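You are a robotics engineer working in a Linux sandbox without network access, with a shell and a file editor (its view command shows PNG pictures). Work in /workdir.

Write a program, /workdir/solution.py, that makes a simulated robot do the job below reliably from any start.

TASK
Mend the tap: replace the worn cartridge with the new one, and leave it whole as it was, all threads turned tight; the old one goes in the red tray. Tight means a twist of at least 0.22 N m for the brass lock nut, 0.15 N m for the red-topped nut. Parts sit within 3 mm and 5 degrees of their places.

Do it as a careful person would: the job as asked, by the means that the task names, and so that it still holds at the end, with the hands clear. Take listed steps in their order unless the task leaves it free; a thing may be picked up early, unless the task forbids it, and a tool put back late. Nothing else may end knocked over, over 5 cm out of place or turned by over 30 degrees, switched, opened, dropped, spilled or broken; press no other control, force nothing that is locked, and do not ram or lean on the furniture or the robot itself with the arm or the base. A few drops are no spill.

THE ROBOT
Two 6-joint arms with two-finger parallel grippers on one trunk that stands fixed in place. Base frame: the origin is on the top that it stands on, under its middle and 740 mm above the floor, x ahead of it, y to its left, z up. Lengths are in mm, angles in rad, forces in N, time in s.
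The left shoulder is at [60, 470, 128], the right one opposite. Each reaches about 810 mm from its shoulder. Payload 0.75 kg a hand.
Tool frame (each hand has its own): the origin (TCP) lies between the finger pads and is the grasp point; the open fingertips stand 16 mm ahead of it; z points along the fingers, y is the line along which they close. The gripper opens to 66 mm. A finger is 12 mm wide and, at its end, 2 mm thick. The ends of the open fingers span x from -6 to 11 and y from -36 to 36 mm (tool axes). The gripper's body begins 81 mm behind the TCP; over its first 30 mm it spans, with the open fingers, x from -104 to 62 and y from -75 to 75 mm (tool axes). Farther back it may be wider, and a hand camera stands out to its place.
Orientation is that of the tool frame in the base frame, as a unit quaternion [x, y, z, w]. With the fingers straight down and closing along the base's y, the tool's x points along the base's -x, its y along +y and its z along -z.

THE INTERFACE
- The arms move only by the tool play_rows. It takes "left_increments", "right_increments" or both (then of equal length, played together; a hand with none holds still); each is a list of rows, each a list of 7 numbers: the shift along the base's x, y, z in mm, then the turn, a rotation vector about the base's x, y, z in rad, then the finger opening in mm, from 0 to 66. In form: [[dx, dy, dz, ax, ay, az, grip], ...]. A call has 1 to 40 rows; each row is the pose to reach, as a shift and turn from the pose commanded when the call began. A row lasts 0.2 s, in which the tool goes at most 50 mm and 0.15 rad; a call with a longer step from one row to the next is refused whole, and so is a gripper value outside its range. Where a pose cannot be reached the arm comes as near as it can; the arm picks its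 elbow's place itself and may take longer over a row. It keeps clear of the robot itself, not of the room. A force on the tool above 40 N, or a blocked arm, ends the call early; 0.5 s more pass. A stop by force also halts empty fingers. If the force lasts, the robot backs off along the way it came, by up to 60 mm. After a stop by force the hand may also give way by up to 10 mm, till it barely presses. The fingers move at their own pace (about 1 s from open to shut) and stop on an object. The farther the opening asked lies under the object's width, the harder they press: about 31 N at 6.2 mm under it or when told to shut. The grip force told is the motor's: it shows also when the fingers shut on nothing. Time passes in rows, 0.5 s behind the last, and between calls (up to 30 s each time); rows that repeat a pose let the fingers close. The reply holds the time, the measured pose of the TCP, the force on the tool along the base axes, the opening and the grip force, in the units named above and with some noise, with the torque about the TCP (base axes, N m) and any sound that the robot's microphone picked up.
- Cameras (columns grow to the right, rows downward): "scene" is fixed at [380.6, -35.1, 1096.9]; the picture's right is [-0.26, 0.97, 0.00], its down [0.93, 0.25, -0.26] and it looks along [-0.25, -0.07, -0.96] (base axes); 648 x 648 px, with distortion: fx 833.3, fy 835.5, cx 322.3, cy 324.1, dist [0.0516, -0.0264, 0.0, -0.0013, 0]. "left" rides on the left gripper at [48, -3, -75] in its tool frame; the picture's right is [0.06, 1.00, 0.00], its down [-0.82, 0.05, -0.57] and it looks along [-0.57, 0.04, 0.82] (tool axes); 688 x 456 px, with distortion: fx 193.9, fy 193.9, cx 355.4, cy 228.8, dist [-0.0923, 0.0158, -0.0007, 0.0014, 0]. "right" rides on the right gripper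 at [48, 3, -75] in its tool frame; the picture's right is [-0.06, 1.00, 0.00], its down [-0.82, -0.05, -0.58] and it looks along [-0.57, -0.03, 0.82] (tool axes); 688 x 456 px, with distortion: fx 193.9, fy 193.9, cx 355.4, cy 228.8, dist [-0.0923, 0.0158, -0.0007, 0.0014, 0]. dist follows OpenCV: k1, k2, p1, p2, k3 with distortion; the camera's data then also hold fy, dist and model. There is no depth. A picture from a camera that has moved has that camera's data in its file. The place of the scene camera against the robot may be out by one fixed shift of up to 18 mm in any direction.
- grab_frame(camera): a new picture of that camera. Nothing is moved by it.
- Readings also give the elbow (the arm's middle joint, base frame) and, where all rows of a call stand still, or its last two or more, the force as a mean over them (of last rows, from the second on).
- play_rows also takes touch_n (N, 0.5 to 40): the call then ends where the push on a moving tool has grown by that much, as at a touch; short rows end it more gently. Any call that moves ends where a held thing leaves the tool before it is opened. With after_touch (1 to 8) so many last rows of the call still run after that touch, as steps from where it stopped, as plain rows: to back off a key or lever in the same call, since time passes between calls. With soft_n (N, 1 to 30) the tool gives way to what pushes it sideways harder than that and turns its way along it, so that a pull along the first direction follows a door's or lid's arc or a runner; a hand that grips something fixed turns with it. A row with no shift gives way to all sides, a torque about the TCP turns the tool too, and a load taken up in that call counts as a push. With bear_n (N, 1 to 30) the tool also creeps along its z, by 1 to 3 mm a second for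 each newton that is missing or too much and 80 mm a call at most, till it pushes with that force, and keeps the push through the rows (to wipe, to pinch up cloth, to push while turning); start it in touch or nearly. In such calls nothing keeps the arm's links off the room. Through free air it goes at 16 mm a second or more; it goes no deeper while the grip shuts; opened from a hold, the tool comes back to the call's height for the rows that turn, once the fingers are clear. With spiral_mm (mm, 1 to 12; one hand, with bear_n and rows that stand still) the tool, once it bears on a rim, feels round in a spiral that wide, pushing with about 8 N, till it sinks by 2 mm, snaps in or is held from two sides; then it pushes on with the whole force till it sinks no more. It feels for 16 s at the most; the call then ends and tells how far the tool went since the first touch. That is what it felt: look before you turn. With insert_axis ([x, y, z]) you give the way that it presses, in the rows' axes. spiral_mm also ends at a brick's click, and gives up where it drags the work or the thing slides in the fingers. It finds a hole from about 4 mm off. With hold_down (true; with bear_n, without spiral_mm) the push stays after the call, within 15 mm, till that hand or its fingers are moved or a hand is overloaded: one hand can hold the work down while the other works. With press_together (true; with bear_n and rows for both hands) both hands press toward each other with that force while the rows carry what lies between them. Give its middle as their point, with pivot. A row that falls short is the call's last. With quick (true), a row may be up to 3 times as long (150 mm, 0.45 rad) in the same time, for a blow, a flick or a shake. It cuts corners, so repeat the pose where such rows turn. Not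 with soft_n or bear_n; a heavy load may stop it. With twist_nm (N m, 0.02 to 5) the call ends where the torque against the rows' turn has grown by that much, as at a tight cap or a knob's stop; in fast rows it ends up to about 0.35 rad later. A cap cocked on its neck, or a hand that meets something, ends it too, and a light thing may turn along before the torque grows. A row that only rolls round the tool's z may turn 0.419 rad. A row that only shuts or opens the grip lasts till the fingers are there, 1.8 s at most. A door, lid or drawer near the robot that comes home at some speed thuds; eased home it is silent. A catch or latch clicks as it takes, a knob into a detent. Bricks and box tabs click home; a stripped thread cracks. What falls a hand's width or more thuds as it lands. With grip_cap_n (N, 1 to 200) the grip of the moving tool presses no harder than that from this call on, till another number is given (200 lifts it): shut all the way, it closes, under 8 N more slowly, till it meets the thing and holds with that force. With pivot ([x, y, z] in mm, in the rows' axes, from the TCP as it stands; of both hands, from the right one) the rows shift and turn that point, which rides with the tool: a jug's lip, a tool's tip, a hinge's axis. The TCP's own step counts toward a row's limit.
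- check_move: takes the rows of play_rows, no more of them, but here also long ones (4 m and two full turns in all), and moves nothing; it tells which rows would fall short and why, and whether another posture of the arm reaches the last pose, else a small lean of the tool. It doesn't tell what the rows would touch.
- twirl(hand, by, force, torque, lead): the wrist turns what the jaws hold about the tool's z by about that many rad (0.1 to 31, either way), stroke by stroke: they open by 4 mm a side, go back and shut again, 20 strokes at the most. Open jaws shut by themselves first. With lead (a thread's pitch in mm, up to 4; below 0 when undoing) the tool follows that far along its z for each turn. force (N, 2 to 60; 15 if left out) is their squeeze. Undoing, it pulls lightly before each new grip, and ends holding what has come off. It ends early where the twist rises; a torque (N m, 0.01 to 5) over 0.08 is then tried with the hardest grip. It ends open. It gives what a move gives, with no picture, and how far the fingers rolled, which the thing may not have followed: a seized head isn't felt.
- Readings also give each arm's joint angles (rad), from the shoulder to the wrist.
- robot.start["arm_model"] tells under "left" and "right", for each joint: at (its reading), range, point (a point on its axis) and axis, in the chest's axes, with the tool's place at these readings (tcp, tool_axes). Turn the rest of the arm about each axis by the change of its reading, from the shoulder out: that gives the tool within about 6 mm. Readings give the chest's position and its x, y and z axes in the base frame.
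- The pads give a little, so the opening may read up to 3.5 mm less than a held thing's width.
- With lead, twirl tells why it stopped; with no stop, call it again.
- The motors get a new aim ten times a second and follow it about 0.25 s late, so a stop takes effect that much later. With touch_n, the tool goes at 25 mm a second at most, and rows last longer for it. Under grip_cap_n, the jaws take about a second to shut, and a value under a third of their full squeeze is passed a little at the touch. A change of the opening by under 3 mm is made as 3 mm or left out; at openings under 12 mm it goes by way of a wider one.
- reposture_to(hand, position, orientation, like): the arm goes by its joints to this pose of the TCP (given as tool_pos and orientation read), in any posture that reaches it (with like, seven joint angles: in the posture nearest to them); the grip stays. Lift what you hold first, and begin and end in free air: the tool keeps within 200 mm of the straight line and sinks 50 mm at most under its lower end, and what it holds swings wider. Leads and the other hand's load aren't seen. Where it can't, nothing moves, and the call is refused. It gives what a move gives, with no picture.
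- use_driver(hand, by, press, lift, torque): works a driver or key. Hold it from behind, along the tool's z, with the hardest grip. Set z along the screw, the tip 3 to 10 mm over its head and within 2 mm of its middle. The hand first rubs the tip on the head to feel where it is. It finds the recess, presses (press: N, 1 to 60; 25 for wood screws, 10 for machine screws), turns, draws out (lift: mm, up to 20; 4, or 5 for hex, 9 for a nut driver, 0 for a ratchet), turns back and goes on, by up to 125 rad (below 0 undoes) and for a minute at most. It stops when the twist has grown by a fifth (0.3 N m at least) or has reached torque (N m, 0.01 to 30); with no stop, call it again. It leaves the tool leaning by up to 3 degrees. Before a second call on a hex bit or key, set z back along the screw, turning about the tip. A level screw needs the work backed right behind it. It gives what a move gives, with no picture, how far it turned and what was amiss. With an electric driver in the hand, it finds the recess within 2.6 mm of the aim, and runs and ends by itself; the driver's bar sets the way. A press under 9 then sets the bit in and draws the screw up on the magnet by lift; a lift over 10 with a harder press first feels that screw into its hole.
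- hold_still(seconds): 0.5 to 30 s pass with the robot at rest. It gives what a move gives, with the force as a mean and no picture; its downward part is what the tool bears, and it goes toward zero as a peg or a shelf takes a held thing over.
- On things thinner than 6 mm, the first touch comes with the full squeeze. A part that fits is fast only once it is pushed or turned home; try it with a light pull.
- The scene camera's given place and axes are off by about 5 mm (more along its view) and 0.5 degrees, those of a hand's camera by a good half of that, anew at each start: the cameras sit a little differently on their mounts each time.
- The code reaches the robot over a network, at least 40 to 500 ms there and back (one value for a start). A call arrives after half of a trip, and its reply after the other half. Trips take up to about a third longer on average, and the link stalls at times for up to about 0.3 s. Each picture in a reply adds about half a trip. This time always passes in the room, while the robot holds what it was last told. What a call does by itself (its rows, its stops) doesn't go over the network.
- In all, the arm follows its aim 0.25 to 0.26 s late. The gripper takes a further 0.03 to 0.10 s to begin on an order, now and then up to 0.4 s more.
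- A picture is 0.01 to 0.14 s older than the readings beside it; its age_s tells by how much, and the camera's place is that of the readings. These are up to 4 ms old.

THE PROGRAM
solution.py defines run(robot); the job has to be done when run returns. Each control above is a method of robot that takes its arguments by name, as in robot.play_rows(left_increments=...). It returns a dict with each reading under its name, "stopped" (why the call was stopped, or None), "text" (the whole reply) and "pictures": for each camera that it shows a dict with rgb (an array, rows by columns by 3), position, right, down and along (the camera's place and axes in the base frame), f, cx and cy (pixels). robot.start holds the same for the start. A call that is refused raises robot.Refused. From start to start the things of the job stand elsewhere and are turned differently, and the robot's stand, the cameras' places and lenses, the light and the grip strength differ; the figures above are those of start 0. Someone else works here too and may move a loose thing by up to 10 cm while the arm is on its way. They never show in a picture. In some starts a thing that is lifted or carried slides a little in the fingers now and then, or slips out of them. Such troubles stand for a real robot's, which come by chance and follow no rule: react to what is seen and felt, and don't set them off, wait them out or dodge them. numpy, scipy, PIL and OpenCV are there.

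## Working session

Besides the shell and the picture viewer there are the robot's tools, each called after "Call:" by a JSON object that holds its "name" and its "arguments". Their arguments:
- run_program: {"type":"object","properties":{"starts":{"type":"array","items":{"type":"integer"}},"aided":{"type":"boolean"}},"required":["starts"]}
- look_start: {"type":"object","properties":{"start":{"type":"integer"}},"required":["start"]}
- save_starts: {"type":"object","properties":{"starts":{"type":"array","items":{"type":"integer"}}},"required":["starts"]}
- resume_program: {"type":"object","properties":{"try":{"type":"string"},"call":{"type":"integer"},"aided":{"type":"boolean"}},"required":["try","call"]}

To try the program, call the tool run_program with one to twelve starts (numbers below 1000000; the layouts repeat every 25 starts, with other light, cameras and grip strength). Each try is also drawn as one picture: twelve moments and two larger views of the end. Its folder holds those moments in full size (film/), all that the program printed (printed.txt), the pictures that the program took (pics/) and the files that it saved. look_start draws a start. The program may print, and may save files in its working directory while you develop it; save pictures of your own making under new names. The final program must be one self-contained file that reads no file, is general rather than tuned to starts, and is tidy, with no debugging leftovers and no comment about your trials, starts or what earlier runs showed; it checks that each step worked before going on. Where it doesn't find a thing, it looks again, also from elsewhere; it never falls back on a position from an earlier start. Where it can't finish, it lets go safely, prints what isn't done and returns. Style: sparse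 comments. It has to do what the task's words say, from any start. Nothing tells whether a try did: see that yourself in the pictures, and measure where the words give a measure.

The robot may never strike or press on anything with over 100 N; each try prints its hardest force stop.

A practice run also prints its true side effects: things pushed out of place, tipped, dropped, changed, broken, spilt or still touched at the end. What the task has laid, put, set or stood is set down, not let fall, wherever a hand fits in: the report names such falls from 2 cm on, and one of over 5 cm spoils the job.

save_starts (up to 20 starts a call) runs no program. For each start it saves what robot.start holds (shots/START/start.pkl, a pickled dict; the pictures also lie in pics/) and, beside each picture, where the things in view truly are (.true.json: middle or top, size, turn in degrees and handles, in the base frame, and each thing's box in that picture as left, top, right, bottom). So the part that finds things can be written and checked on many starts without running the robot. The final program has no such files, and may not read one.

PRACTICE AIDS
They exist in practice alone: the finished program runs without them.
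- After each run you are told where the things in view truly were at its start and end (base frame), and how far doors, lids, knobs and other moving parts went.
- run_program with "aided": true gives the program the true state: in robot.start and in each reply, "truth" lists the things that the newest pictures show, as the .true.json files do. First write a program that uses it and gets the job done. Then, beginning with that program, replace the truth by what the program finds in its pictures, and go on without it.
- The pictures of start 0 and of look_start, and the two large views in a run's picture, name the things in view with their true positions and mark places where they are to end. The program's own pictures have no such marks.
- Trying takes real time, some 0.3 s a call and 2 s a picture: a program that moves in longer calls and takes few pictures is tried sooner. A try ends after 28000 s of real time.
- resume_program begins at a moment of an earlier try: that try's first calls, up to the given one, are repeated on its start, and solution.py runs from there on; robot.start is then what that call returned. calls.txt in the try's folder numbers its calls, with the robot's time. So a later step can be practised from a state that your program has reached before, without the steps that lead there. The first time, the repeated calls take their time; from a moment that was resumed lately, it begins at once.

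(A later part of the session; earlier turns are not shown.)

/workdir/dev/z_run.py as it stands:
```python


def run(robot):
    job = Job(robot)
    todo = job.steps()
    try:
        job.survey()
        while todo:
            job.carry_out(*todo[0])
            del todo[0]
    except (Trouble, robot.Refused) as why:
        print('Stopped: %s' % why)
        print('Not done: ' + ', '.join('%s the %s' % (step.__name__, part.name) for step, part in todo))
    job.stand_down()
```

View /workdir/tmp/a.png

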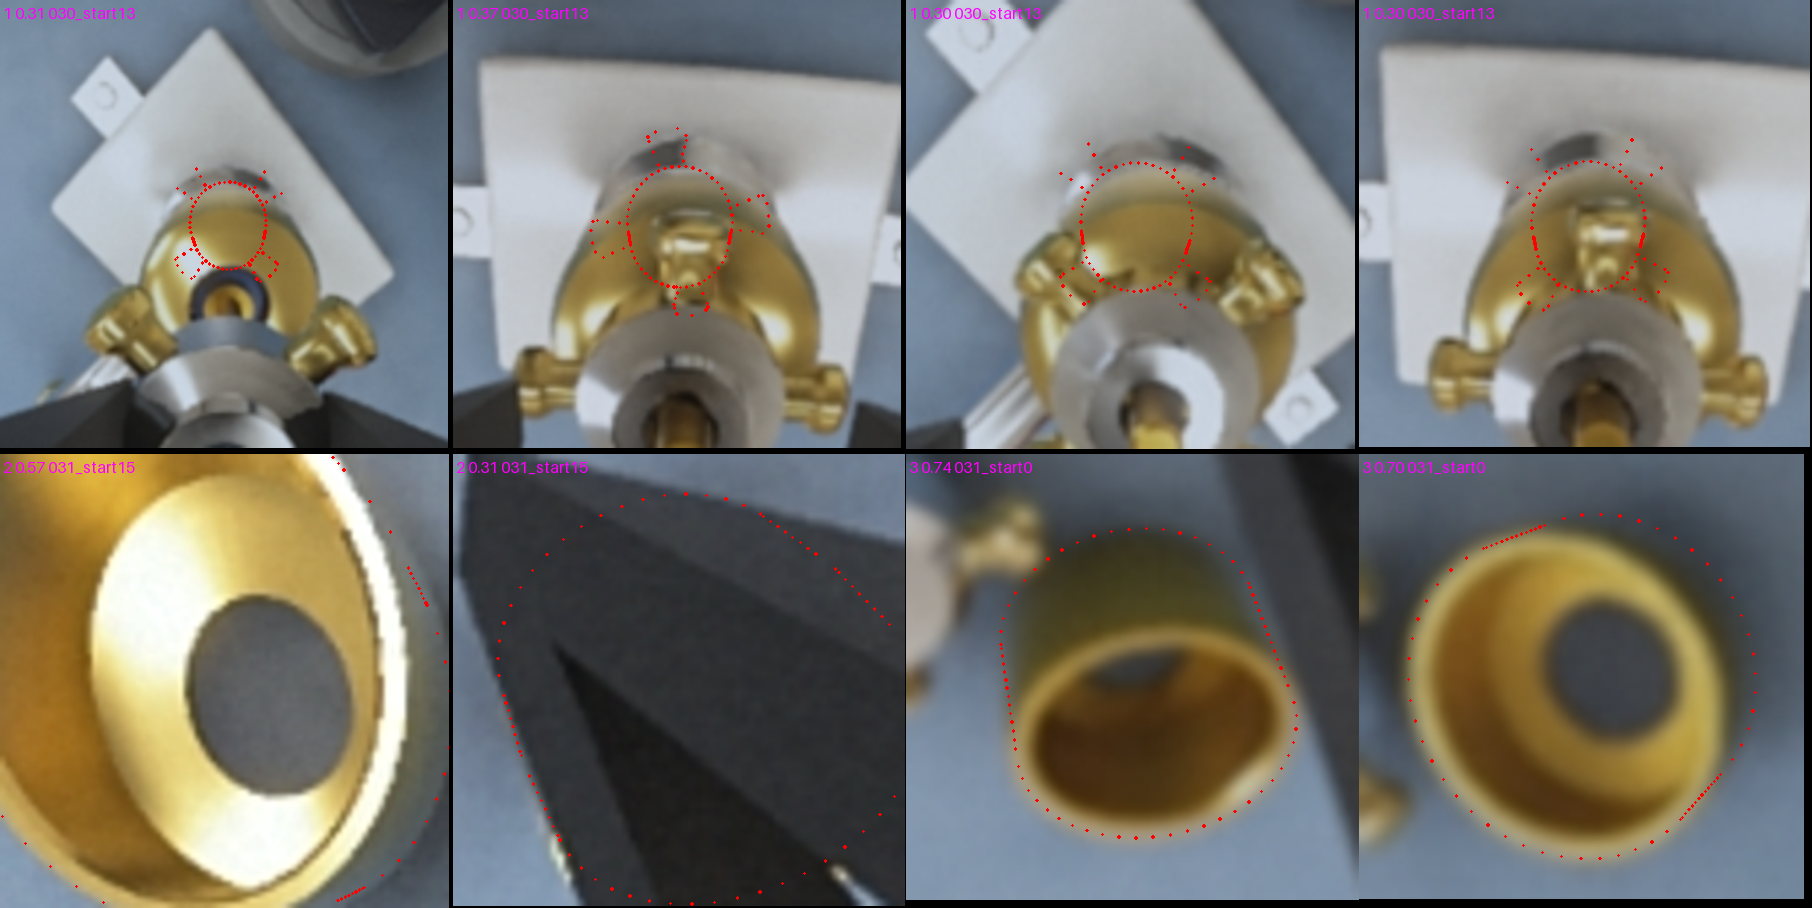

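```bash
cd /workdir; wc -l dev/p*.py dev/z_run.py dev/x_harness.py dev/e2[01].py; cat dev/p0_const.py dev/p1_kin.py dev/p2_cam.py
```

```text
   31 dev/p0_const.py
   73 dev/p1_kin.py
   58 dev/p2_cam.py
   69 dev/p3_edges.py
   99 dev/p3b_shapes.py
   57 dev/p3c_search.py
  254 dev/p4_arm.py
   68 dev/p5_parts.py
  214 dev/p6_bench.py
  365 dev/p7_job.py
   14 dev/z_run.py
  120 dev/x_harness.py
    4 dev/e20.py
    5 dev/e21.py
 1431 total
"""Replaces the tap's cartridge: strips the tap, swaps the cartridge and builds the tap up again."""
import cv2
import numpy as np
from scipy import ndimage as ndi
from scipy.optimize import least_squares
from scipy.spatial.transform import Rotation as Rot

SIDE = {'right': 1.0, 'left': -1.0}
UP = np.array([0.0, 0.0, 1.0])
TOOL_LENGTH = 199.7
WRIST_REACH = 592.0
STIFFNESS = np.array([70.0, 160.0, 165.0, 80.0, 75.0, 21.0])
LAG = np.array([[-0.39, -1.85, -1.55, -0.09, -0.12, -0.13], [0.39, 1.1, 1.2, 0.09, 0.12, 0.13]]) / STIFFNESS

TABLE = np.array([114.0, 134.0, 156.0])
PLATE = (49.5, 64.5, 13.5)
RED_RIM = (11.75, 165.3)
STEM_TOP = 164.0
CELL = 5.0


class Trouble(Exception):
    """A step failed and the job cannot go on."""


class Mishap(Trouble):
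    """Something went wrong that a fresh look and another try may mend."""


class Slipped(Mishap):
    """A held part has left its place between the fingers."""


def rz(a):
    c, s = np.cos(a), np.sin(a)
    return np.array([[c, -s, 0], [s, c, 0], [0, 0, 1.0]])


def ry(a):
    c, s = np.cos(a), np.sin(a)
    return np.array([[c, 0, s], [0, 1.0, 0], [-s, 0, c]])


def rotm(w):
    return Rot.from_rotvec(w).as_matrix()


def rotv(R):
    return Rot.from_matrix(R).as_rotvec()


def down(yaw):
    return rz(yaw) @ ry(np.pi)


def heading(R):
    return np.arctan2(-R[0, 1], R[1, 1])


def wrap(a, period=2 * np.pi):
    return (a + period / 2) % period - period / 2


def shoulder(hand):
    return np.array([60.0, -470.0 * SIDE[hand], 128.0])


def chain(hand, q):
    s = SIDE[hand]
    R1 = rz(s * q[0])
    R3 = R1 @ ry(q[1] + q[2])
    R4 = R3 @ rz(s * q[3])
    R5 = R4 @ ry(q[4])
    S = shoulder(hand)
    E = S + R1 @ ry(q[1]) @ [59.55, 0, 300.0]
    W = E + 300.0 * R3[:, 2]
    axes = np.array([s * UP, R1[:, 1], R1[:, 1], s * R3[:, 2], R4[:, 1], s * R5[:, 2]])
    return W + TOOL_LENGTH * R5[:, 2], R5 @ rz(s * q[5]), axes, np.array([S, S, E, W, W, W])


def fk(hand, q):
    return chain(hand, q)[:2]


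def jacobian(hand, q):
    p, _, axes, points = chain(hand, q)
    return np.vstack([np.cross(axes, p - points).T, axes.T])


def ik(hand, p, R, roll=None):
    """Elbow-up joint angles for a tool pose, or None; the wrist roll is the one nearest to `roll`."""
    s = SIDE[hand]
    w = p - TOOL_LENGTH * R[:, 2] - shoulder(hand)
    upper, fore, d = np.hypot(59.55, 300.0), 300.0, np.linalg.norm(w)
    if not 60 < d < upper + fore:
        return None
    waist = np.arctan2(w[1], w[0])
    line = np.arctan2(np.hypot(w[0], w[1]), w[2])
    q1 = line - np.arccos((upper ** 2 + d * d - fore ** 2) / (2 * upper * d)) - np.arctan2(59.55, 300.0)
    q12 = line + np.arccos((fore ** 2 + d * d - upper ** 2) / (2 * fore * d))
    roll = s * (waist - heading(R)) if roll is None else roll
    M = (rz(waist) @ ry(q12)).T @ R
    a, c = np.arctan2(M[1, 2], M[0, 2]), np.arctan2(M[2, 1], -M[2, 0])
    return np.array([s * waist, q1, q12 - q1, s * a, np.arccos(np.clip(M[2, 2], -1, 1)), roll + wrap(s * c - roll)])


class View:
    """One picture with its lens and the camera pose that goes with it."""

    def __init__(self, pic):
        self.develop(np.asarray(pic['rgb']).astype(np.float32))
        u, _, vt = np.linalg.svd(np.array([pic['right'], pic['down'], pic['along']], float).T)
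        self.pose = np.array(pic['position'], float), u @ vt
        self.f = np.array([pic['f'], pic.get('fy', pic['f'])], float)
        self.c = np.array([pic['cx'], pic['cy']], float)
        self.dist = np.array(pic.get('dist', np.zeros(5)), float)

    def develop(self, rgb):
        """Takes out the camera's brightness and colour cast, with the blue table top as the reference."""
        some = rgb[::4, ::4].reshape(-1, 3)
        some = some[(abs(blueness(some) - 0.17) < 0.11) & (some[:, 1] > 80)]
        self.rgb = rgb * (TABLE / np.median(some, 0)).astype(np.float32) if len(some) > 200 else rgb
        self.tint = cv2.GaussianBlur(self.rgb @ np.float32([[0.2, 0.9, 0], [0.2, -0.9, 1], [0.2, 0, -1]]), (0, 0), 0.5)
        r, g, b = np.moveaxis(cv2.GaussianBlur(self.rgb, (0, 0), 0.7) + 1, -1, 0)
        red = (r > 1.75 * g) & (r > 1.6 * b) & (r > 50)
        table = (abs(np.log(r / g) + 0.16) < 0.09) & (abs(np.log(b / g) - 0.15) < 0.08) & (g > 55)
        self.colours = {
            'red': red,
            'brass': (b < 0.8 * g) & (r > 0.95 * g) & (r > 40) & ~red,
            'blue': (r < 0.55 * b) & (g < 0.72 * b) & (b > 55),
            'white': (abs(np.log(r / b)) < 0.17) & (g > 140),
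            'table': table,
            'thing': ~table & (g > 75),
            'other': ~table,
            'ground': table | red}

    def project(self, P, pose=None):
        p, R = pose or self.pose
        X = (np.asarray(P, float) - p) @ R
        n = np.clip(X[..., :2] / np.maximum(X[..., 2:], 1e-3), -3, 3)
        x, y = n[..., 0], n[..., 1]
        k1, k2, p1, p2, k3 = self.dist
        r2 = np.minimum(x * x + y * y, 1.5 * ((self.c / self.f) ** 2).sum())
        g = 1 + r2 * (k1 + r2 * (k2 + r2 * k3))
        bent = [x * g + 2 * p1 * x * y + p2 * (r2 + 2 * x * x), y * g + p1 * (r2 + 2 * y * y) + 2 * p2 * x * y]
        return np.stack(bent, -1) * self.f + self.c

    def inside(self, uv, margin=0):
        rows, cols = self.rgb.shape[:2]
        return (uv[..., 0] >= margin) & (uv[..., 0] < cols - margin) & (uv[..., 1] >= margin) & (uv[..., 1] < rows - margin)

    def sample(self, uv, img=None):
        img = self.rgb if img is None else img
        if img.ndim == 3:
            return np.stack([self.sample(uv, img[..., k]) for k in range(3)], -1)
        return ndi.map_coordinates(img, [uv[..., 1], uv[..., 0]], order=1, mode='nearest')

    def shows(self, colour, P):
        """Which of these points look that colour."""
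        uv = np.rint(self.project(P)).astype(int)
        inside = self.inside(uv)
        return inside & self.colours[colour][uv[..., 1] * inside, uv[..., 0] * inside]
```

```bash
cd /workdir; cat dev/p3_edges.py dev/p3b_shapes.py dev/p3c_search.py
```

```text
def ring(radius, z, n=32):
    a = np.arange(n) * 2 * np.pi / n
    out = np.c_[np.cos(a), np.sin(a), 0 * a]
    return out * radius + z * UP, out


def plate_outline():
    ends = [([s * PLATE[0], y, PLATE[2]], [s, 0, 0]) for s in (-1, 1) for y in np.arange(-58, 59, 4.0) if abs(y) > 13]
    sides = [([x, s * PLATE[1], PLATE[2]], [0, s, 0]) for s in (-1, 1) for x in np.arange(-44, 45, 3.0) if abs(x) > 16]
    return tuple(np.array(part, float) for part in zip(*(ends + sides)))


def finger_outline(opening):
    """Points and directions of the fingertips' silhouette in the tool frame, and the finger of each."""
    tip, heel = np.array([9.34, opening / 2 - 0.03, 16.56]), np.array([-2.51, opening / 2 + 1.02, 19.49])
    back, face = np.array([0.169, 0.546, -1]), np.array([-0.168, 0, -1])
    one = [(tip + back * t, -back) for t in np.arange(4, 17, 2.0)]
    one += [(tip + (heel - tip) * t, heel - tip) for t in (0.3, 0.45, 0.6, 0.75)]
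    one += [(heel + face * t, face) for t in np.arange(4, 25, 2.5)]
    P, T = (np.array(part) for part in zip(*one))
    return np.vstack([P, P * [1, -1, 1]]), np.vstack([T, T * [1, -1, 1]]), np.repeat([1, -1], len(P))


def normals(view, pose, P, out):
    """Pixels of points on a level outline, and the outline's outward normals in the picture."""
    uv = view.project(P, pose)
    t = view.project(P + 0.2 * np.cross(UP, out), pose) - uv
    n = np.c_[t[:, 1], -t[:, 0]]
    n /= np.linalg.norm(n, axis=1)[:, None] + 1e-9
    return uv, n * np.sign((n * (view.project(P + 0.2 * out, pose) - uv)).sum(1))[:, None]


def blueness(c):
    return (c[..., 2] - c[..., 0]) / (c[..., 2] + c[..., 0] + 1)


def plate_step(c, inner, outer):
    ok = (blueness(outer) > blueness(inner) + 0.07) & (abs(blueness(inner)) < 0.14) & (inner[..., 0] > outer[..., 0] + 20)
    return c[..., 0], ok & (outer[..., 2] > 0.35 * inner[..., 2])


def red_step(c, inner, outer):
    return c[..., 0] - c[..., 1], (inner[..., 0] > 1.8 * inner[..., 1]) & (outer[..., 0] < 1.6 * outer[..., 1] + 20)


def finger_step(c, inner, outer):
    return -c.mean(-1), (outer.min(-1) > inner.max(-1) + 20) & (np.ptp(inner, axis=-1) < 25)


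def find_edges(view, uv, n, reach, step, least=6.0):
    """Strongest fall of step's signal along each normal: which were found, and their pixels."""
    s = np.arange(-reach - 3, reach + 3.01, 0.25)
    c = view.sample(uv[:, None] + n[:, None] * s[:, None])
    signal, ok = step(c, np.roll(c, 10, 1), np.roll(c, -10, 1))
    g = -4 * ndi.gaussian_filter1d(signal, 3, axis=1, order=1)
    peak = ok & (g >= np.roll(g, 1, 1)) & (g > np.roll(g, -1, 1)) & (abs(s) <= reach) & (g > least)
    k, r = np.clip(np.argmax(np.where(peak, g, -1), 1), 1, len(s) - 2), np.arange(len(uv))
    shift = s[k] + 0.125 * (g[r, k - 1] - g[r, k + 1]) / np.minimum(g[r, k - 1] - 2 * g[r, k] + g[r, k + 1], -1e-6)
    return peak[r, k] & view.inside(uv, 6), uv + n * np.clip(shift, -reach - 1, reach + 1)[:, None]


def best_shift(view, uv, n, reach, signal):
    """The whole-pixel shift that puts an outline on the clearest fall of signal."""
    g = np.arange(-reach, reach + 1)
    shifts = np.stack(np.meshgrid(g, g), -1).reshape(-1, 1, 2)
    fall = view.sample(uv + shifts - 2 * n, signal) - view.sample(uv + shifts + 2 * n, signal)
    return shifts[np.clip(fall, -40, 40).sum(1).argmax(), 0]


def lathe(profile, creases=(), n=48):
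    """Edge elements of a turned solid: point, direction, the normals either side, and whether it always shows."""
    profile = np.array(profile, float)
    a = np.arange(n) * 2 * np.pi / n

    def spin(r, z, lag=0.0):
        return np.c_[r * np.cos(a + lag), r * np.sin(a + lag), z + 0 * a]

    runs = np.diff(profile, axis=0)
    faces = runs[:, ::-1] * [1, -1] / np.linalg.norm(runs, axis=1)[:, None]
    rows = []
    for k, (run, face) in enumerate(zip(runs, faces)):
        if k:
            thin = max(1, round(14 / profile[k, 0]))
            rows.append(np.c_[spin(*profile[k]), spin(1, 0, np.pi / 2), spin(*faces[k - 1]), spin(*face), [k in creases] * n][::thin])
        count = int(np.linalg.norm(run) / 2.2) if face[0] > 0.1 else 0
        for t in (np.arange(count) + 0.5) / max(count, 1):
            rows.append(np.c_[spin(*(profile[k] + t * run)), spin(*run), spin(*face, -np.pi / n), spin(*face, np.pi / n), 0 * a])
    return np.vstack(rows)


class Shape:
    """A turned part in its own frame: origin in the middle of its foot, z along its axis."""

    def __init__(self, profile, creases=(), knob=None):
        self.profile = np.array(profile, float)
        self.height = self.profile[:, 1].max()
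        self.elements = lathe(profile, creases)
        for k in range(4 if knob else 0):
            turn = rz(k * np.pi / 2) @ ry(np.pi / 2)
            e = lathe(knob[1], n=24)
            e[:, :12] = (e[:, :12].reshape(-1, 4, 3) @ turn.T).reshape(-1, 12)
            e[:, 2] += knob[0]
            self.elements = np.vstack([self.elements, e])

    def shows(self, P, eye):
        """Which points the part itself does not hide."""
        ray = (eye - P) / np.linalg.norm(eye - P, axis=1)[:, None]
        X = P[:, None] + ray[:, None] * np.arange(1.0, 60, 2.0)[:, None]
        wall = self.profile[1:-1]
        radius = np.interp(X[..., 2], wall[:, 1] + 1e-3 * np.arange(len(wall)), wall[:, 0], 0, 0)
        return ~(np.hypot(X[..., 0], X[..., 1]) < radius - 0.3).any(1)

    def outline(self, eye):
        """Points and directions of the edges seen from eye."""
        e = self.elements
        a, b = (((eye - e[:, :3]) * e[:, k:k + 3]).sum(1) > 0 for k in (6, 9))
        e = e[(a != b) | (a & (e[:, 12] > 0))]
        e = e[self.shows(e[:, :3], eye)]
        return e[:, :3], e[:, 3:6]


def colour_edges(view, uv, n, reach):
    """The clearest change of colour along each normal: which were found, and their pixels."""
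    s = np.arange(-reach - 1, reach + 1.01, 0.25)
    c = view.sample(uv[:, None] + n[:, None] * s[:, None], view.tint)
    g = np.linalg.norm(np.gradient(c, 0.25, axis=1), axis=2)
    g = ndi.gaussian_filter1d(g, 2, axis=1, mode='nearest')
    peak = (g >= np.roll(g, 1, 1)) & (g > np.roll(g, -1, 1)) & (abs(s) <= reach) & (g > 3.5)
    k = np.clip(np.where(peak, g / (1 + (s / reach) ** 2), -1).argmax(1), 1, len(s) - 2)
    r = np.arange(len(uv))
    shift = s[k] + 0.125 * (g[r, k - 1] - g[r, k + 1]) / np.minimum(g[r, k - 1] - 2 * g[r, k] + g[r, k + 1], -1e-6)
    return peak[r, k] & view.inside(uv, 4), uv + n * np.clip(shift, -reach, reach)[:, None]


def traced(view, shape, p, R):
    """A posed shape's visible edges: points in its own frame, their pixels and normals."""
    P, T = shape.outline((view.pose[0] - p) @ R)
    uv = view.project(P @ R.T + p)
    t = view.project((P + 0.02 * T) @ R.T + p) - uv
    return P, uv, t[:, ::-1] * [1, -1] / (np.linalg.norm(t, axis=1)[:, None] + 1e-9)


def fit_shape(view, shape, p, R, spread, reaches=(4, 2.5, 1.5)):
    """Refines a pose on the picture's edges; spread is how far its shift and turn may be out.

    Returns the pose and the share of the outline that lies on an edge; knobs count more, as they tell the turn.
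    """
    x, spread = np.zeros(6), np.asarray(spread, float)

    def posed(x):
        return p + x[:3], rotm(x[3:]) @ R

    def gaps(x):
        q, Q = posed(x)
        return ((view.project(P @ Q.T + q) - uv) * n).sum(1)

    for reach in reaches:
        P, uv, n = traced(view, shape, *posed(x))
        found, uv = colour_edges(view, uv, n, reach)
        J = np.array([(gaps(x + d) - gaps(x)) * 100 for d in np.diag(spread) / 100]).T
        for _ in range(6):
            e = gaps(x)
            w = found / (1 + (e / (0.25 * reach)) ** 2)
            x -= spread * np.linalg.solve((J.T * w) @ J + np.eye(6), (J.T * w) @ e + x / spread)
    on_knob = np.hypot(P[:, 0], P[:, 1]) > shape.profile[:, 0].max() + 1
    return *posed(x), float(np.average(found & (abs(gaps(x)) < 0.8), weights=1 + 4 * on_knob))


def lattice(middle, half, step):
    """A square of level points round middle."""
    g = np.arange(-half, half + 1e-6, step)
    return np.stack(np.meshgrid(g, g, [0.0], indexing='ij'), -1)[:, :, 0] + middle


def corners(x, y, z):
    return np.array([[a * x, b * y, z] for a in (1, -1) for b in (1, -1)], float)


def likeness(view, marks, places, R):
    """How well the coloured marks of a thing standing at each place agree with the picture, from 0 to 1."""
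    shares = [view.shows(colour, places[:, None] + P @ R.T).mean(1) for colour, P in marks]
    return np.prod(np.array(shares) + 0.01, 0) ** (1 / len(marks))


def guesses(view, marks, places, turns=(0.0,), apart=25.0, most=3, bias=0.0):
    """The likeliest places and turns for a thing with these marks, best first, each with its likeness."""
    places = places.reshape(-1, 3)
    colour, P = marks[0]
    places = places[view.shows(colour, places[:, None] + P[::3]).mean(1) > 0.3]
    scores = np.array([likeness(view, marks, places, rz(turn)) * (1 - bias * abs(turn)) for turn in turns])
    found = []
    while len(found) < most and scores.size and scores.max() > 0.3:
        k, best = np.unravel_index(scores.argmax(), scores.shape)
        near = np.linalg.norm(places - places[best], axis=1) < apart
        weight = np.maximum(scores - 0.93 * scores.max(), 0) * near
        weight /= weight.sum()
        turn = turns[k] + weight.sum(1) @ np.clip(wrap(np.array(turns) - turns[k]), -0.3, 0.3)
        found.append((weight.sum(0) @ places, turn, scores.max()))
        scores[:, near] = 0
    return found


def widest(mask, places):
    """The middle and radius of the largest disc in a mask over a lattice."""
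    room = ndi.distance_transform_edt(np.pad(mask, 1))[1:-1, 1:-1] * CELL
    best = np.unravel_index(room.argmax(), room.shape)
    near = np.linalg.norm(places - places[best], axis=2) < 30
    return places[near & (room >= room.max() - 3)].mean(0), room.max()


TAP_MARKS = [
    ('brass', ring(19, 103, 12)[0]),
    ('white', np.vstack([corners(44, 59, 13.5), corners(44, 35, 13.5), corners(22, 59, 13.5)])),
    ('table', np.vstack([corners(59, 58, 4), corners(59, 35, 4), corners(44, 74, 4), corners(25, 74, 4)])),
    ('thing', np.vstack([corners(44, 59, 13.5), [[0, -76, 2], [0, 76, 2]]])),
    ('thing', np.array([[65, 0, 50], [80, 0, 52], [95, 0, 52], [108, 0, 47], [115, 0, 35.0]]))]
RED_MARK = ('red', ring(5, 166, 6)[0])


def spot_tap(view, middle, half, marks=()):
    """The tap's place and turn in the view's frame, or None."""
    found = guesses(view, [*marks, *TAP_MARKS], lattice(middle, half, 4), np.arange(-24, 24) * np.pi / 24, 60, 1, 0.06)
    return found[0][:2] if found and found[0][2] > 0.65 else None
```

```bash
cd /workdir; cat dev/p4_arm.py dev/p5_parts.py
```

```text
def sag(q):
    """How far gravity pulls the joints past their command."""
    forearm = np.sin(q[1] + q[2])
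    return np.array([0, 0.009 * forearm + 0.012 * np.sin(q[1] + 0.2), 0.011 * forearm, 0, 0, 0])


class Arm:
    """One arm, worked in the tap's frame (origin on the table under its axis).

    cal holds the tap's place and turn, the joints' reading errors and the camera's mounting error.
    """

    JOINTS = [0, 1, 3, 4, 5, 6]
    SPREAD = np.r_[30, 30, 8, 0.1, 0.005, [0.035] * 5, 3, 3, 3, [0.005] * 3]

    def __init__(self, robot, hand):
        self.robot, self.hand = robot, hand
        self.limits = np.array(robot.start['arm_model'][hand]['range'])[self.JOINTS].T
        self.expect(np.zeros(3), 0.0)
        self.read(robot.start)
        self.aim = self.felt_aim()
        self.grip = 66.0
        self.holds, self.gap, self.view = None, 0.0, None
        self.trim = 1.0
        s = SIDE[hand]
        self.mount = np.array([47.6, 2.9 * s, -75.1]), Rot.from_matrix(
            [[-0.06 * s, -0.8168, -0.5738], [0.9982, -0.0493 * s, -0.0343 * s], [0, -0.5749, 0.8182]]).as_matrix()

    def expect(self, place, turn):
        """Begins a calibration from a guess of the tap's place and turn in the base frame."""
        self.prior = np.r_[place, turn, np.zeros(12)]
        self.cal = self.prior.copy()
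        self.sightings = []

    def joints_at(self, p, R, guess):
        q = ik(self.hand, p, R, guess[5])
        return guess if q is None or abs(q - guess).max() > 0.1 else q

    def read(self, reply):
        h = self.hand
        told = np.array(reply[h + '_joint angles'])[self.JOINTS]
        self.q = self.joints_at(np.array(reply[h + '_tool_pos']), Rot.from_quat(reply[h + '_orientation']).as_matrix(), told)
        self.opening = reply[h + '_opening']
        self.force = np.array(reply.get(h + '_mean force', reply[h + '_ft_force']))
        self.torque = np.array(reply[h + '_ft_torque'])
        self.reply = reply

    def tool(self, q=None, cal=None):
        cal = self.cal if cal is None else cal
        p, R = fk(self.hand, (self.q if q is None else q) + cal[4:10])
        back = rz(-cal[3])
        return back @ (p - cal[:3]), back @ R

    def place(self):
        return self.tool()[0]

    def ahead(self):
        """The yaw at which the hand faces the way the robot does."""
        return -self.cal[3]

    def yaw(self, R=None):
        R = self.tool()[1] if R is None else R
        return self.ahead() + wrap(heading(R) - self.ahead())

    def eye(self, cal=None):
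        cal = self.cal if cal is None else cal
        return self.mount[0] + cal[10:13], rotm(cal[13:]) @ self.mount[1]

    def camera(self, q, cal=None):
        (p, R), (e, E) = self.tool(q, cal), self.eye(cal)
        return p + R @ e, R @ E

    def from_base(self, p):
        return (np.asarray(p, float) - self.cal[:3]) @ rz(self.cal[3])

    def to_base(self, p):
        return rz(self.cal[3]) @ p + self.cal[:3]

    def solve(self, p, R):
        q = ik(self.hand, self.to_base(p), rz(self.cal[3]) @ R)
        return None if q is None else q - self.cal[4:10]

    def can_take(self, p, R):
        q = self.solve(p, R)
        return q is not None and bool(np.all((q > self.limits[0] + 0.12) & (q < self.limits[1] - 0.12)))

    def ceiling(self, p):
        """The greatest height that the downward hand reaches over p."""
        out, foot = self.from_base(shoulder(self.hand)), p[:2]
        spare = WRIST_REACH ** 2 - ((foot - out[:2]) ** 2).sum()
        return out[2] - TOOL_LENGTH + np.sqrt(max(spare, 0))

    def within_reach(self, p):
        """p, or the nearest place at its height that the downward hand reaches."""
        out = self.from_base(shoulder(self.hand))
        most = np.sqrt((WRIST_REACH - 1) ** 2 - (p[2] + TOOL_LENGTH - out[2]) ** 2)
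        away = (p - out)[:2]
        return np.r_[out[:2] + away * min(1, most / np.linalg.norm(away)), p[2]]

    def felt_aim(self):
        """The joints' command as the motors' effort shows it."""
        _, _, axes, points = chain(self.hand, self.q)
        effort = np.r_[np.cross(axes[:3], points[3] - points[:3]) @ self.force / 1000, axes[3:] @ self.torque]
        return self.q - sag(self.q) - effort / STIFFNESS

    def led(self, path):
        """Commands for a path of joint angles, each ahead by the lag that friction will cause."""
        lead = np.clip(self.aim + sag(self.q) - self.q, *LAG)
        last, aims = self.q.copy(), []
        for q in path:
            moves = abs(q - last) > 4e-4
            lead = np.where(moves, np.where(q > last, LAG[1], LAG[0]), lead)
            last = np.where(moves, q, last)
            aims.append(q - sag(q) + lead)
        return aims

    def send(self, aims, grip=None, rest=2, free=False, **options):
        """Plays joint commands. In free air the motors' effort corrects the running account of the command."""
        self.grip = self.grip if grip is None else grip
        p0, R0 = fk(self.hand, self.aim)
        poses = [fk(self.hand, aim) for aim in aims + aims[-1:] * rest]
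        rows = [[float(v) for v in (*(p - p0), *rotv(R @ R0.T), self.grip)] for p, R in poses]
        self.read(self.robot.play_rows(**{self.hand + '_increments': rows}, **options))
        trust = 1.0 if self.reply['stopped'] else 0.5 * free
        self.aim = aims[-1] + trust * (self.felt_aim() - aims[-1])
        if self.holds and self.opening < self.gap - 4:
            slipped, self.holds = self.holds, None
            raise Slipped('the %s slipped in the fingers' % slipped.name)
        return self.reply['stopped']

    def play(self, path, grip=None, rest=2, **options):
        return self.send(self.led(path), grip, rest, **options)

    def fingers(self, grip):
        self.send([self.aim], grip, rest=1)

    def slack(self):
        """Takes the load off the joints where they stand."""
        self.send([self.q - sag(self.q) + LAG.mean(0)], rest=1)

    def release(self, grip):
        self.slack()
        self.holds = None
        self.fingers(grip)

    def roll(self, by, **options):
        """Turns the hand about its axis, anticlockwise as seen from above."""
        by *= -SIDE[self.hand]
        n = int(np.ceil(abs(by) / 0.38))
        start = np.r_[self.aim[:5], self.q[5] + LAG[int(by > 0), 5]]
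        return self.send([start + np.r_[0, 0, 0, 0, 0, by * (k + 1) / n] for k in range(n)], rest=1, **options)

    def bear(self, q, force):
        """Presses straight down with this force from the posture q."""
        effort = -force * jacobian(self.hand, q)[2] / 1000
        aim = q - sag(q) + effort / STIFFNESS + np.where(abs(effort) > 0.3, np.where(effort > 0, LAG[1], LAG[0]), 0)
        self.send([(self.aim + aim) / 2, aim])

    def line(self, p, R, speed, ease=True):
        p0, R0 = self.tool()
        swing = self.yaw(R) - self.yaw()
        lean = rotv(R @ (rz(swing) @ R0).T)
        n = max(np.linalg.norm(p - p0) / (0.2 * speed), (abs(swing) + np.linalg.norm(lean)) / 0.125) * (1.5 if ease else 1)
        t = np.linspace(0, 1, int(n) + 2)[1:]
        path = [self.solve(p0 + (p - p0) * s, rotm(lean * s) @ rz(swing * s) @ R0) for s in (t * t * (3 - 2 * t) if ease else t)]
        if any(q is None for q in path):
            raise Trouble('a pose is out of reach of the %s arm' % self.hand)
        return path

    def move(self, p, R=None, speed=170.0, grip=None, tol=None, free=True):
        """Straight move; with tol, nudges until the tool is that near."""
        p, R = np.asarray(p, float), self.tool()[1] if R is None else R
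        path = self.line(p, R, speed)
        for k in range(0, len(path), 36):
            if self.play(path[k:k + 36], grip, free=free):
                raise Mishap('the %s arm was stopped: %s' % (self.hand, self.reply['stopped']))
        if tol:
            self.settle(p, R, tol)

    def settle(self, p, R, tol):
        goal = self.solve(p, R)
        for _ in range(3):
            now, Rn = self.tool()
            if np.linalg.norm((now - p) * [1, 1, 0.7]) < tol and np.linalg.norm(rotv(Rn @ R.T)) < 0.015 * tol:
                break
            self.play([self.q + (goal - self.q) * 0.5, goal], free=True)

    def lower(self, p, R, step, steer=True):
        """Goes down to p in steps; False if something holds the tool back. Steering trims the hand's drift to the shoulder."""
        top = self.place()[2]
        out = (p - self.from_base(shoulder(self.hand)))[:2]
        out /= np.linalg.norm(out)
        for z in np.linspace(top, p[2], int(np.ceil(max(top - p[2] - 1, 0) / step)) + 1)[1:]:
            self.play(self.line(np.r_[p[:2] + self.trim * out, z], R, 30, ease=False), rest=1)
            lag = self.place()[2] - z
            if self.reply['stopped'] or lag > 6 or lag > 3 and self.force[2] > 6.5:
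                return False
            self.trim = np.clip(self.trim + 0.35 * steer * (p - self.place())[:2] @ out, -2.5, 3.5)
        return True

    def look(self):
        view = View(self.robot.grab_frame(camera=self.hand)['pictures'][self.hand])
        R = view.pose[1] @ self.mount[1].T
        view.q = self.joints_at(view.pose[0] - R @ self.mount[0], R, self.q)
        view.opening = self.opening
        view.pose = self.camera(view.q)
        self.view = view
        return view

    def misfit(self, cal):
        out = [(cal - self.prior) / self.SPREAD]
        for view, of_fingers, P, uv, n in self.sightings:
            pose = self.eye(cal) if of_fingers else self.camera(view.q, cal)
            out.append(((view.project(P, pose) - uv) * n).sum(1) / (0.6 if of_fingers else 0.4))
        return np.concatenate(out)

    def refit(self):
        self.cal = least_squares(self.misfit, self.cal, loss='soft_l1', x_scale=self.SPREAD, max_nfev=15).x

    def sight_fingers(self, view):
        """Adds the fingertips in a picture to the calibration."""
        P, T, finger = finger_outline(view.opening)
        uv = view.project(P, self.eye())
        t = view.project(P + 0.05 * T, self.eye()) - uv
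        n = np.c_[-t[:, 1], t[:, 0]] * finger[:, None]
        n /= np.linalg.norm(n, axis=1)[:, None]
        dark = -view.rgb.mean(2)
        for s in (1, -1):
            uv[finger == s] += best_shift(view, uv[finger == s], n[finger == s], 22, dark)
        found, uv = find_edges(view, uv, n, 3, finger_step)
        self.sightings.append((view, True, P[found], uv[found], n[found]))
        self.refit()

    def sight_tap(self, view):
        """Adds the plate's outline and the red nut's rim in a picture to the calibration; False if they don't fit."""
        outlines = [(plate_outline(), plate_step, view.rgb[..., 0]), (ring(*RED_RIM), red_step, view.rgb[..., 0] - view.rgb[..., 1])]
        known, before = len(self.sightings), self.cal
        for search, reach in ((25, 6), (6, 4), (0, 2)):
            del self.sightings[known:]
            for (P, out), step, signal in outlines:
                uv, n = normals(view, self.camera(view.q), P, out)
                if search:
                    uv += best_shift(view, uv, n, search, signal)
                found, uv = find_edges(view, uv, n, reach, step)
                self.sightings.append((view, False, P[found], uv[found], n[found]))
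            self.refit()
        view.pose = self.camera(view.q)
        if sum((abs(((view.project(P) - uv) * n).sum(1)) < 0.7).sum() for _, _, P, uv, n in self.sightings[known:]) > 35:
            return True
        del self.sightings[known:]
        self.cal = before
        return False


class Thread:
    """run: the turn from the first bite to the seat; stiffness: N m a rad once seated; tight and aim: twists."""

    def __init__(self, run, rise, stiffness, tight, aim):
        self.run, self.rise, self.stiffness, self.tight, self.aim = run, rise, stiffness, tight, aim


class Part:
    """A part of the tap, and where it was last seen or left.

    seat is the height of its foot on the tap and entry that at which it begins to engage;
    hang is the TCP's height over its foot in a grip, and width the fingers' gap on it.
    """

    def __init__(self, name, shape, marks, radius, seat, entry, hang, width, thread=None, period=None):
        self.name, self.shape, self.marks, self.radius = name, shape, marks, radius
        self.seat, self.entry, self.hang, self.width, self.thread, self.period = seat, entry, hang, width, thread, period
        self.opening = min(width + 16, 66)
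        self.clear = STEM_TOP if seat + shape.height != STEM_TOP else entry
        self.turns = np.arange(-4, 4) * period / 8 if period else (0.0,)
        self.at, self.turn = seat * UP, 0.0
        self.axis, self.home_turn = np.zeros(3), 0.0
        self.on_tap = True
        self.held = None

    def hanging(self):
        return -self.held[0][2]

    def column(self):
        return [*self.at[:2], self.radius, self.at[2] + self.shape.height]


def tap_parts():
    """The red nut, handle, dome, lock nut, worn cartridge and new cartridge."""
    def band(radius, z):
        return ring(radius, z, 12)[0]

    stem = ('brass', np.array([[0, 0, z] for z in (42, 46, 56, 68, 80.0)]))
    cartridge = Shape([(0, 0), (15.75, 0), (15.9, 29.5), (10.65, 29.51), (10.65, 38.5), (6.65, 38.51), (6.65, 48.7),
                       (3.78, 48.71), (3.78, 88), (0, 88)])
    handle = Shape([(0, 0), (15.3, 0), (17.6, 23.2), (14.2, 28), (4.35, 28), (4.35, 20)], (2, 3, 4),
                   (17, [(4, 17.5), (4.001, 21.5), (5.8, 25.2), (5.8, 27.9), (4, 28.8), (0, 29.1)]))
    return (
        Part('red-topped nut', Shape([(0, 0), (12, 0), (12, 12.9), (8, 15.5), (0, 16.5)], (2,)),
             [('red', band(8, 14.5))], 12, 152, STEM_TOP, 21.8, 23.5, Thread(18.9, 2.4, 0.74, 0.15, 0.22)),
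        Part('cross handle', handle, [('other', band(10, 28)), ('brass', ring(25, 18, 4)[0])],
             29, 124, STEM_TOP, 27.5, 33.1, period=np.pi / 2),
        Part('dome cover', Shape([(0, 0), (28, 0), (28.2, 18), (26.5, 36.7), (23.3, 39.2), (12.25, 41.8), (12.25, 30)], (3, 5)),
             [('brass', np.vstack([band(23, 38), band(24, 8)])), ('other', band(25, 36))], 28, 79, 111, 29.4, 56),
        Part('lock nut', Shape([(0, 0), (23.5, 0), (23.5, 28.9), (11.95, 28.9), (11.95, 20)], (2, 3)),
             [('brass', band(20, 29))], 23.5, 81, 93, 28, 46.5, Thread(19.1, 4.4, 2.6, 0.22, 0.36)),
        Part('worn cartridge', cartridge, [('brass', band(11, 20)), stem], 16, 76, 92, 39, 30.5),
        Part('new cartridge', cartridge, [('blue', band(11, 15)), stem], 16, 76, 92, 39, 30.5))


def clearance(p, yaw, opening, columns, load=None):
    """The least gap between the downward hand at p and upright columns (x, y, radius, top)."""
    half = opening / 2
    boxes = [[-12, 12, half + 12, -20], [-15, 15, half + 23, -2], [-18, 18, half + 35, 18], [-24, 24, 76, 40],
             [-65, -40, 12, 65], [-32, 32, 76, 72], [0, 115, 27, 81]]
    if load:
        boxes.append([-load.radius, load.radius, load.radius, -load.hanging()])
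    back, front, side, bottom = np.array(boxes, float).T[:, :, None]
    x, y = ((columns[:, :2] - p[:2]) @ rz(yaw)[:2, :2]).T
    beside = np.hypot(np.maximum(0, np.maximum(back - x, x - front)), np.maximum(0, abs(y) - side)) - columns[:, 2]
    return np.maximum(beside, p[2] + bottom - columns[:, 3]).min()
```

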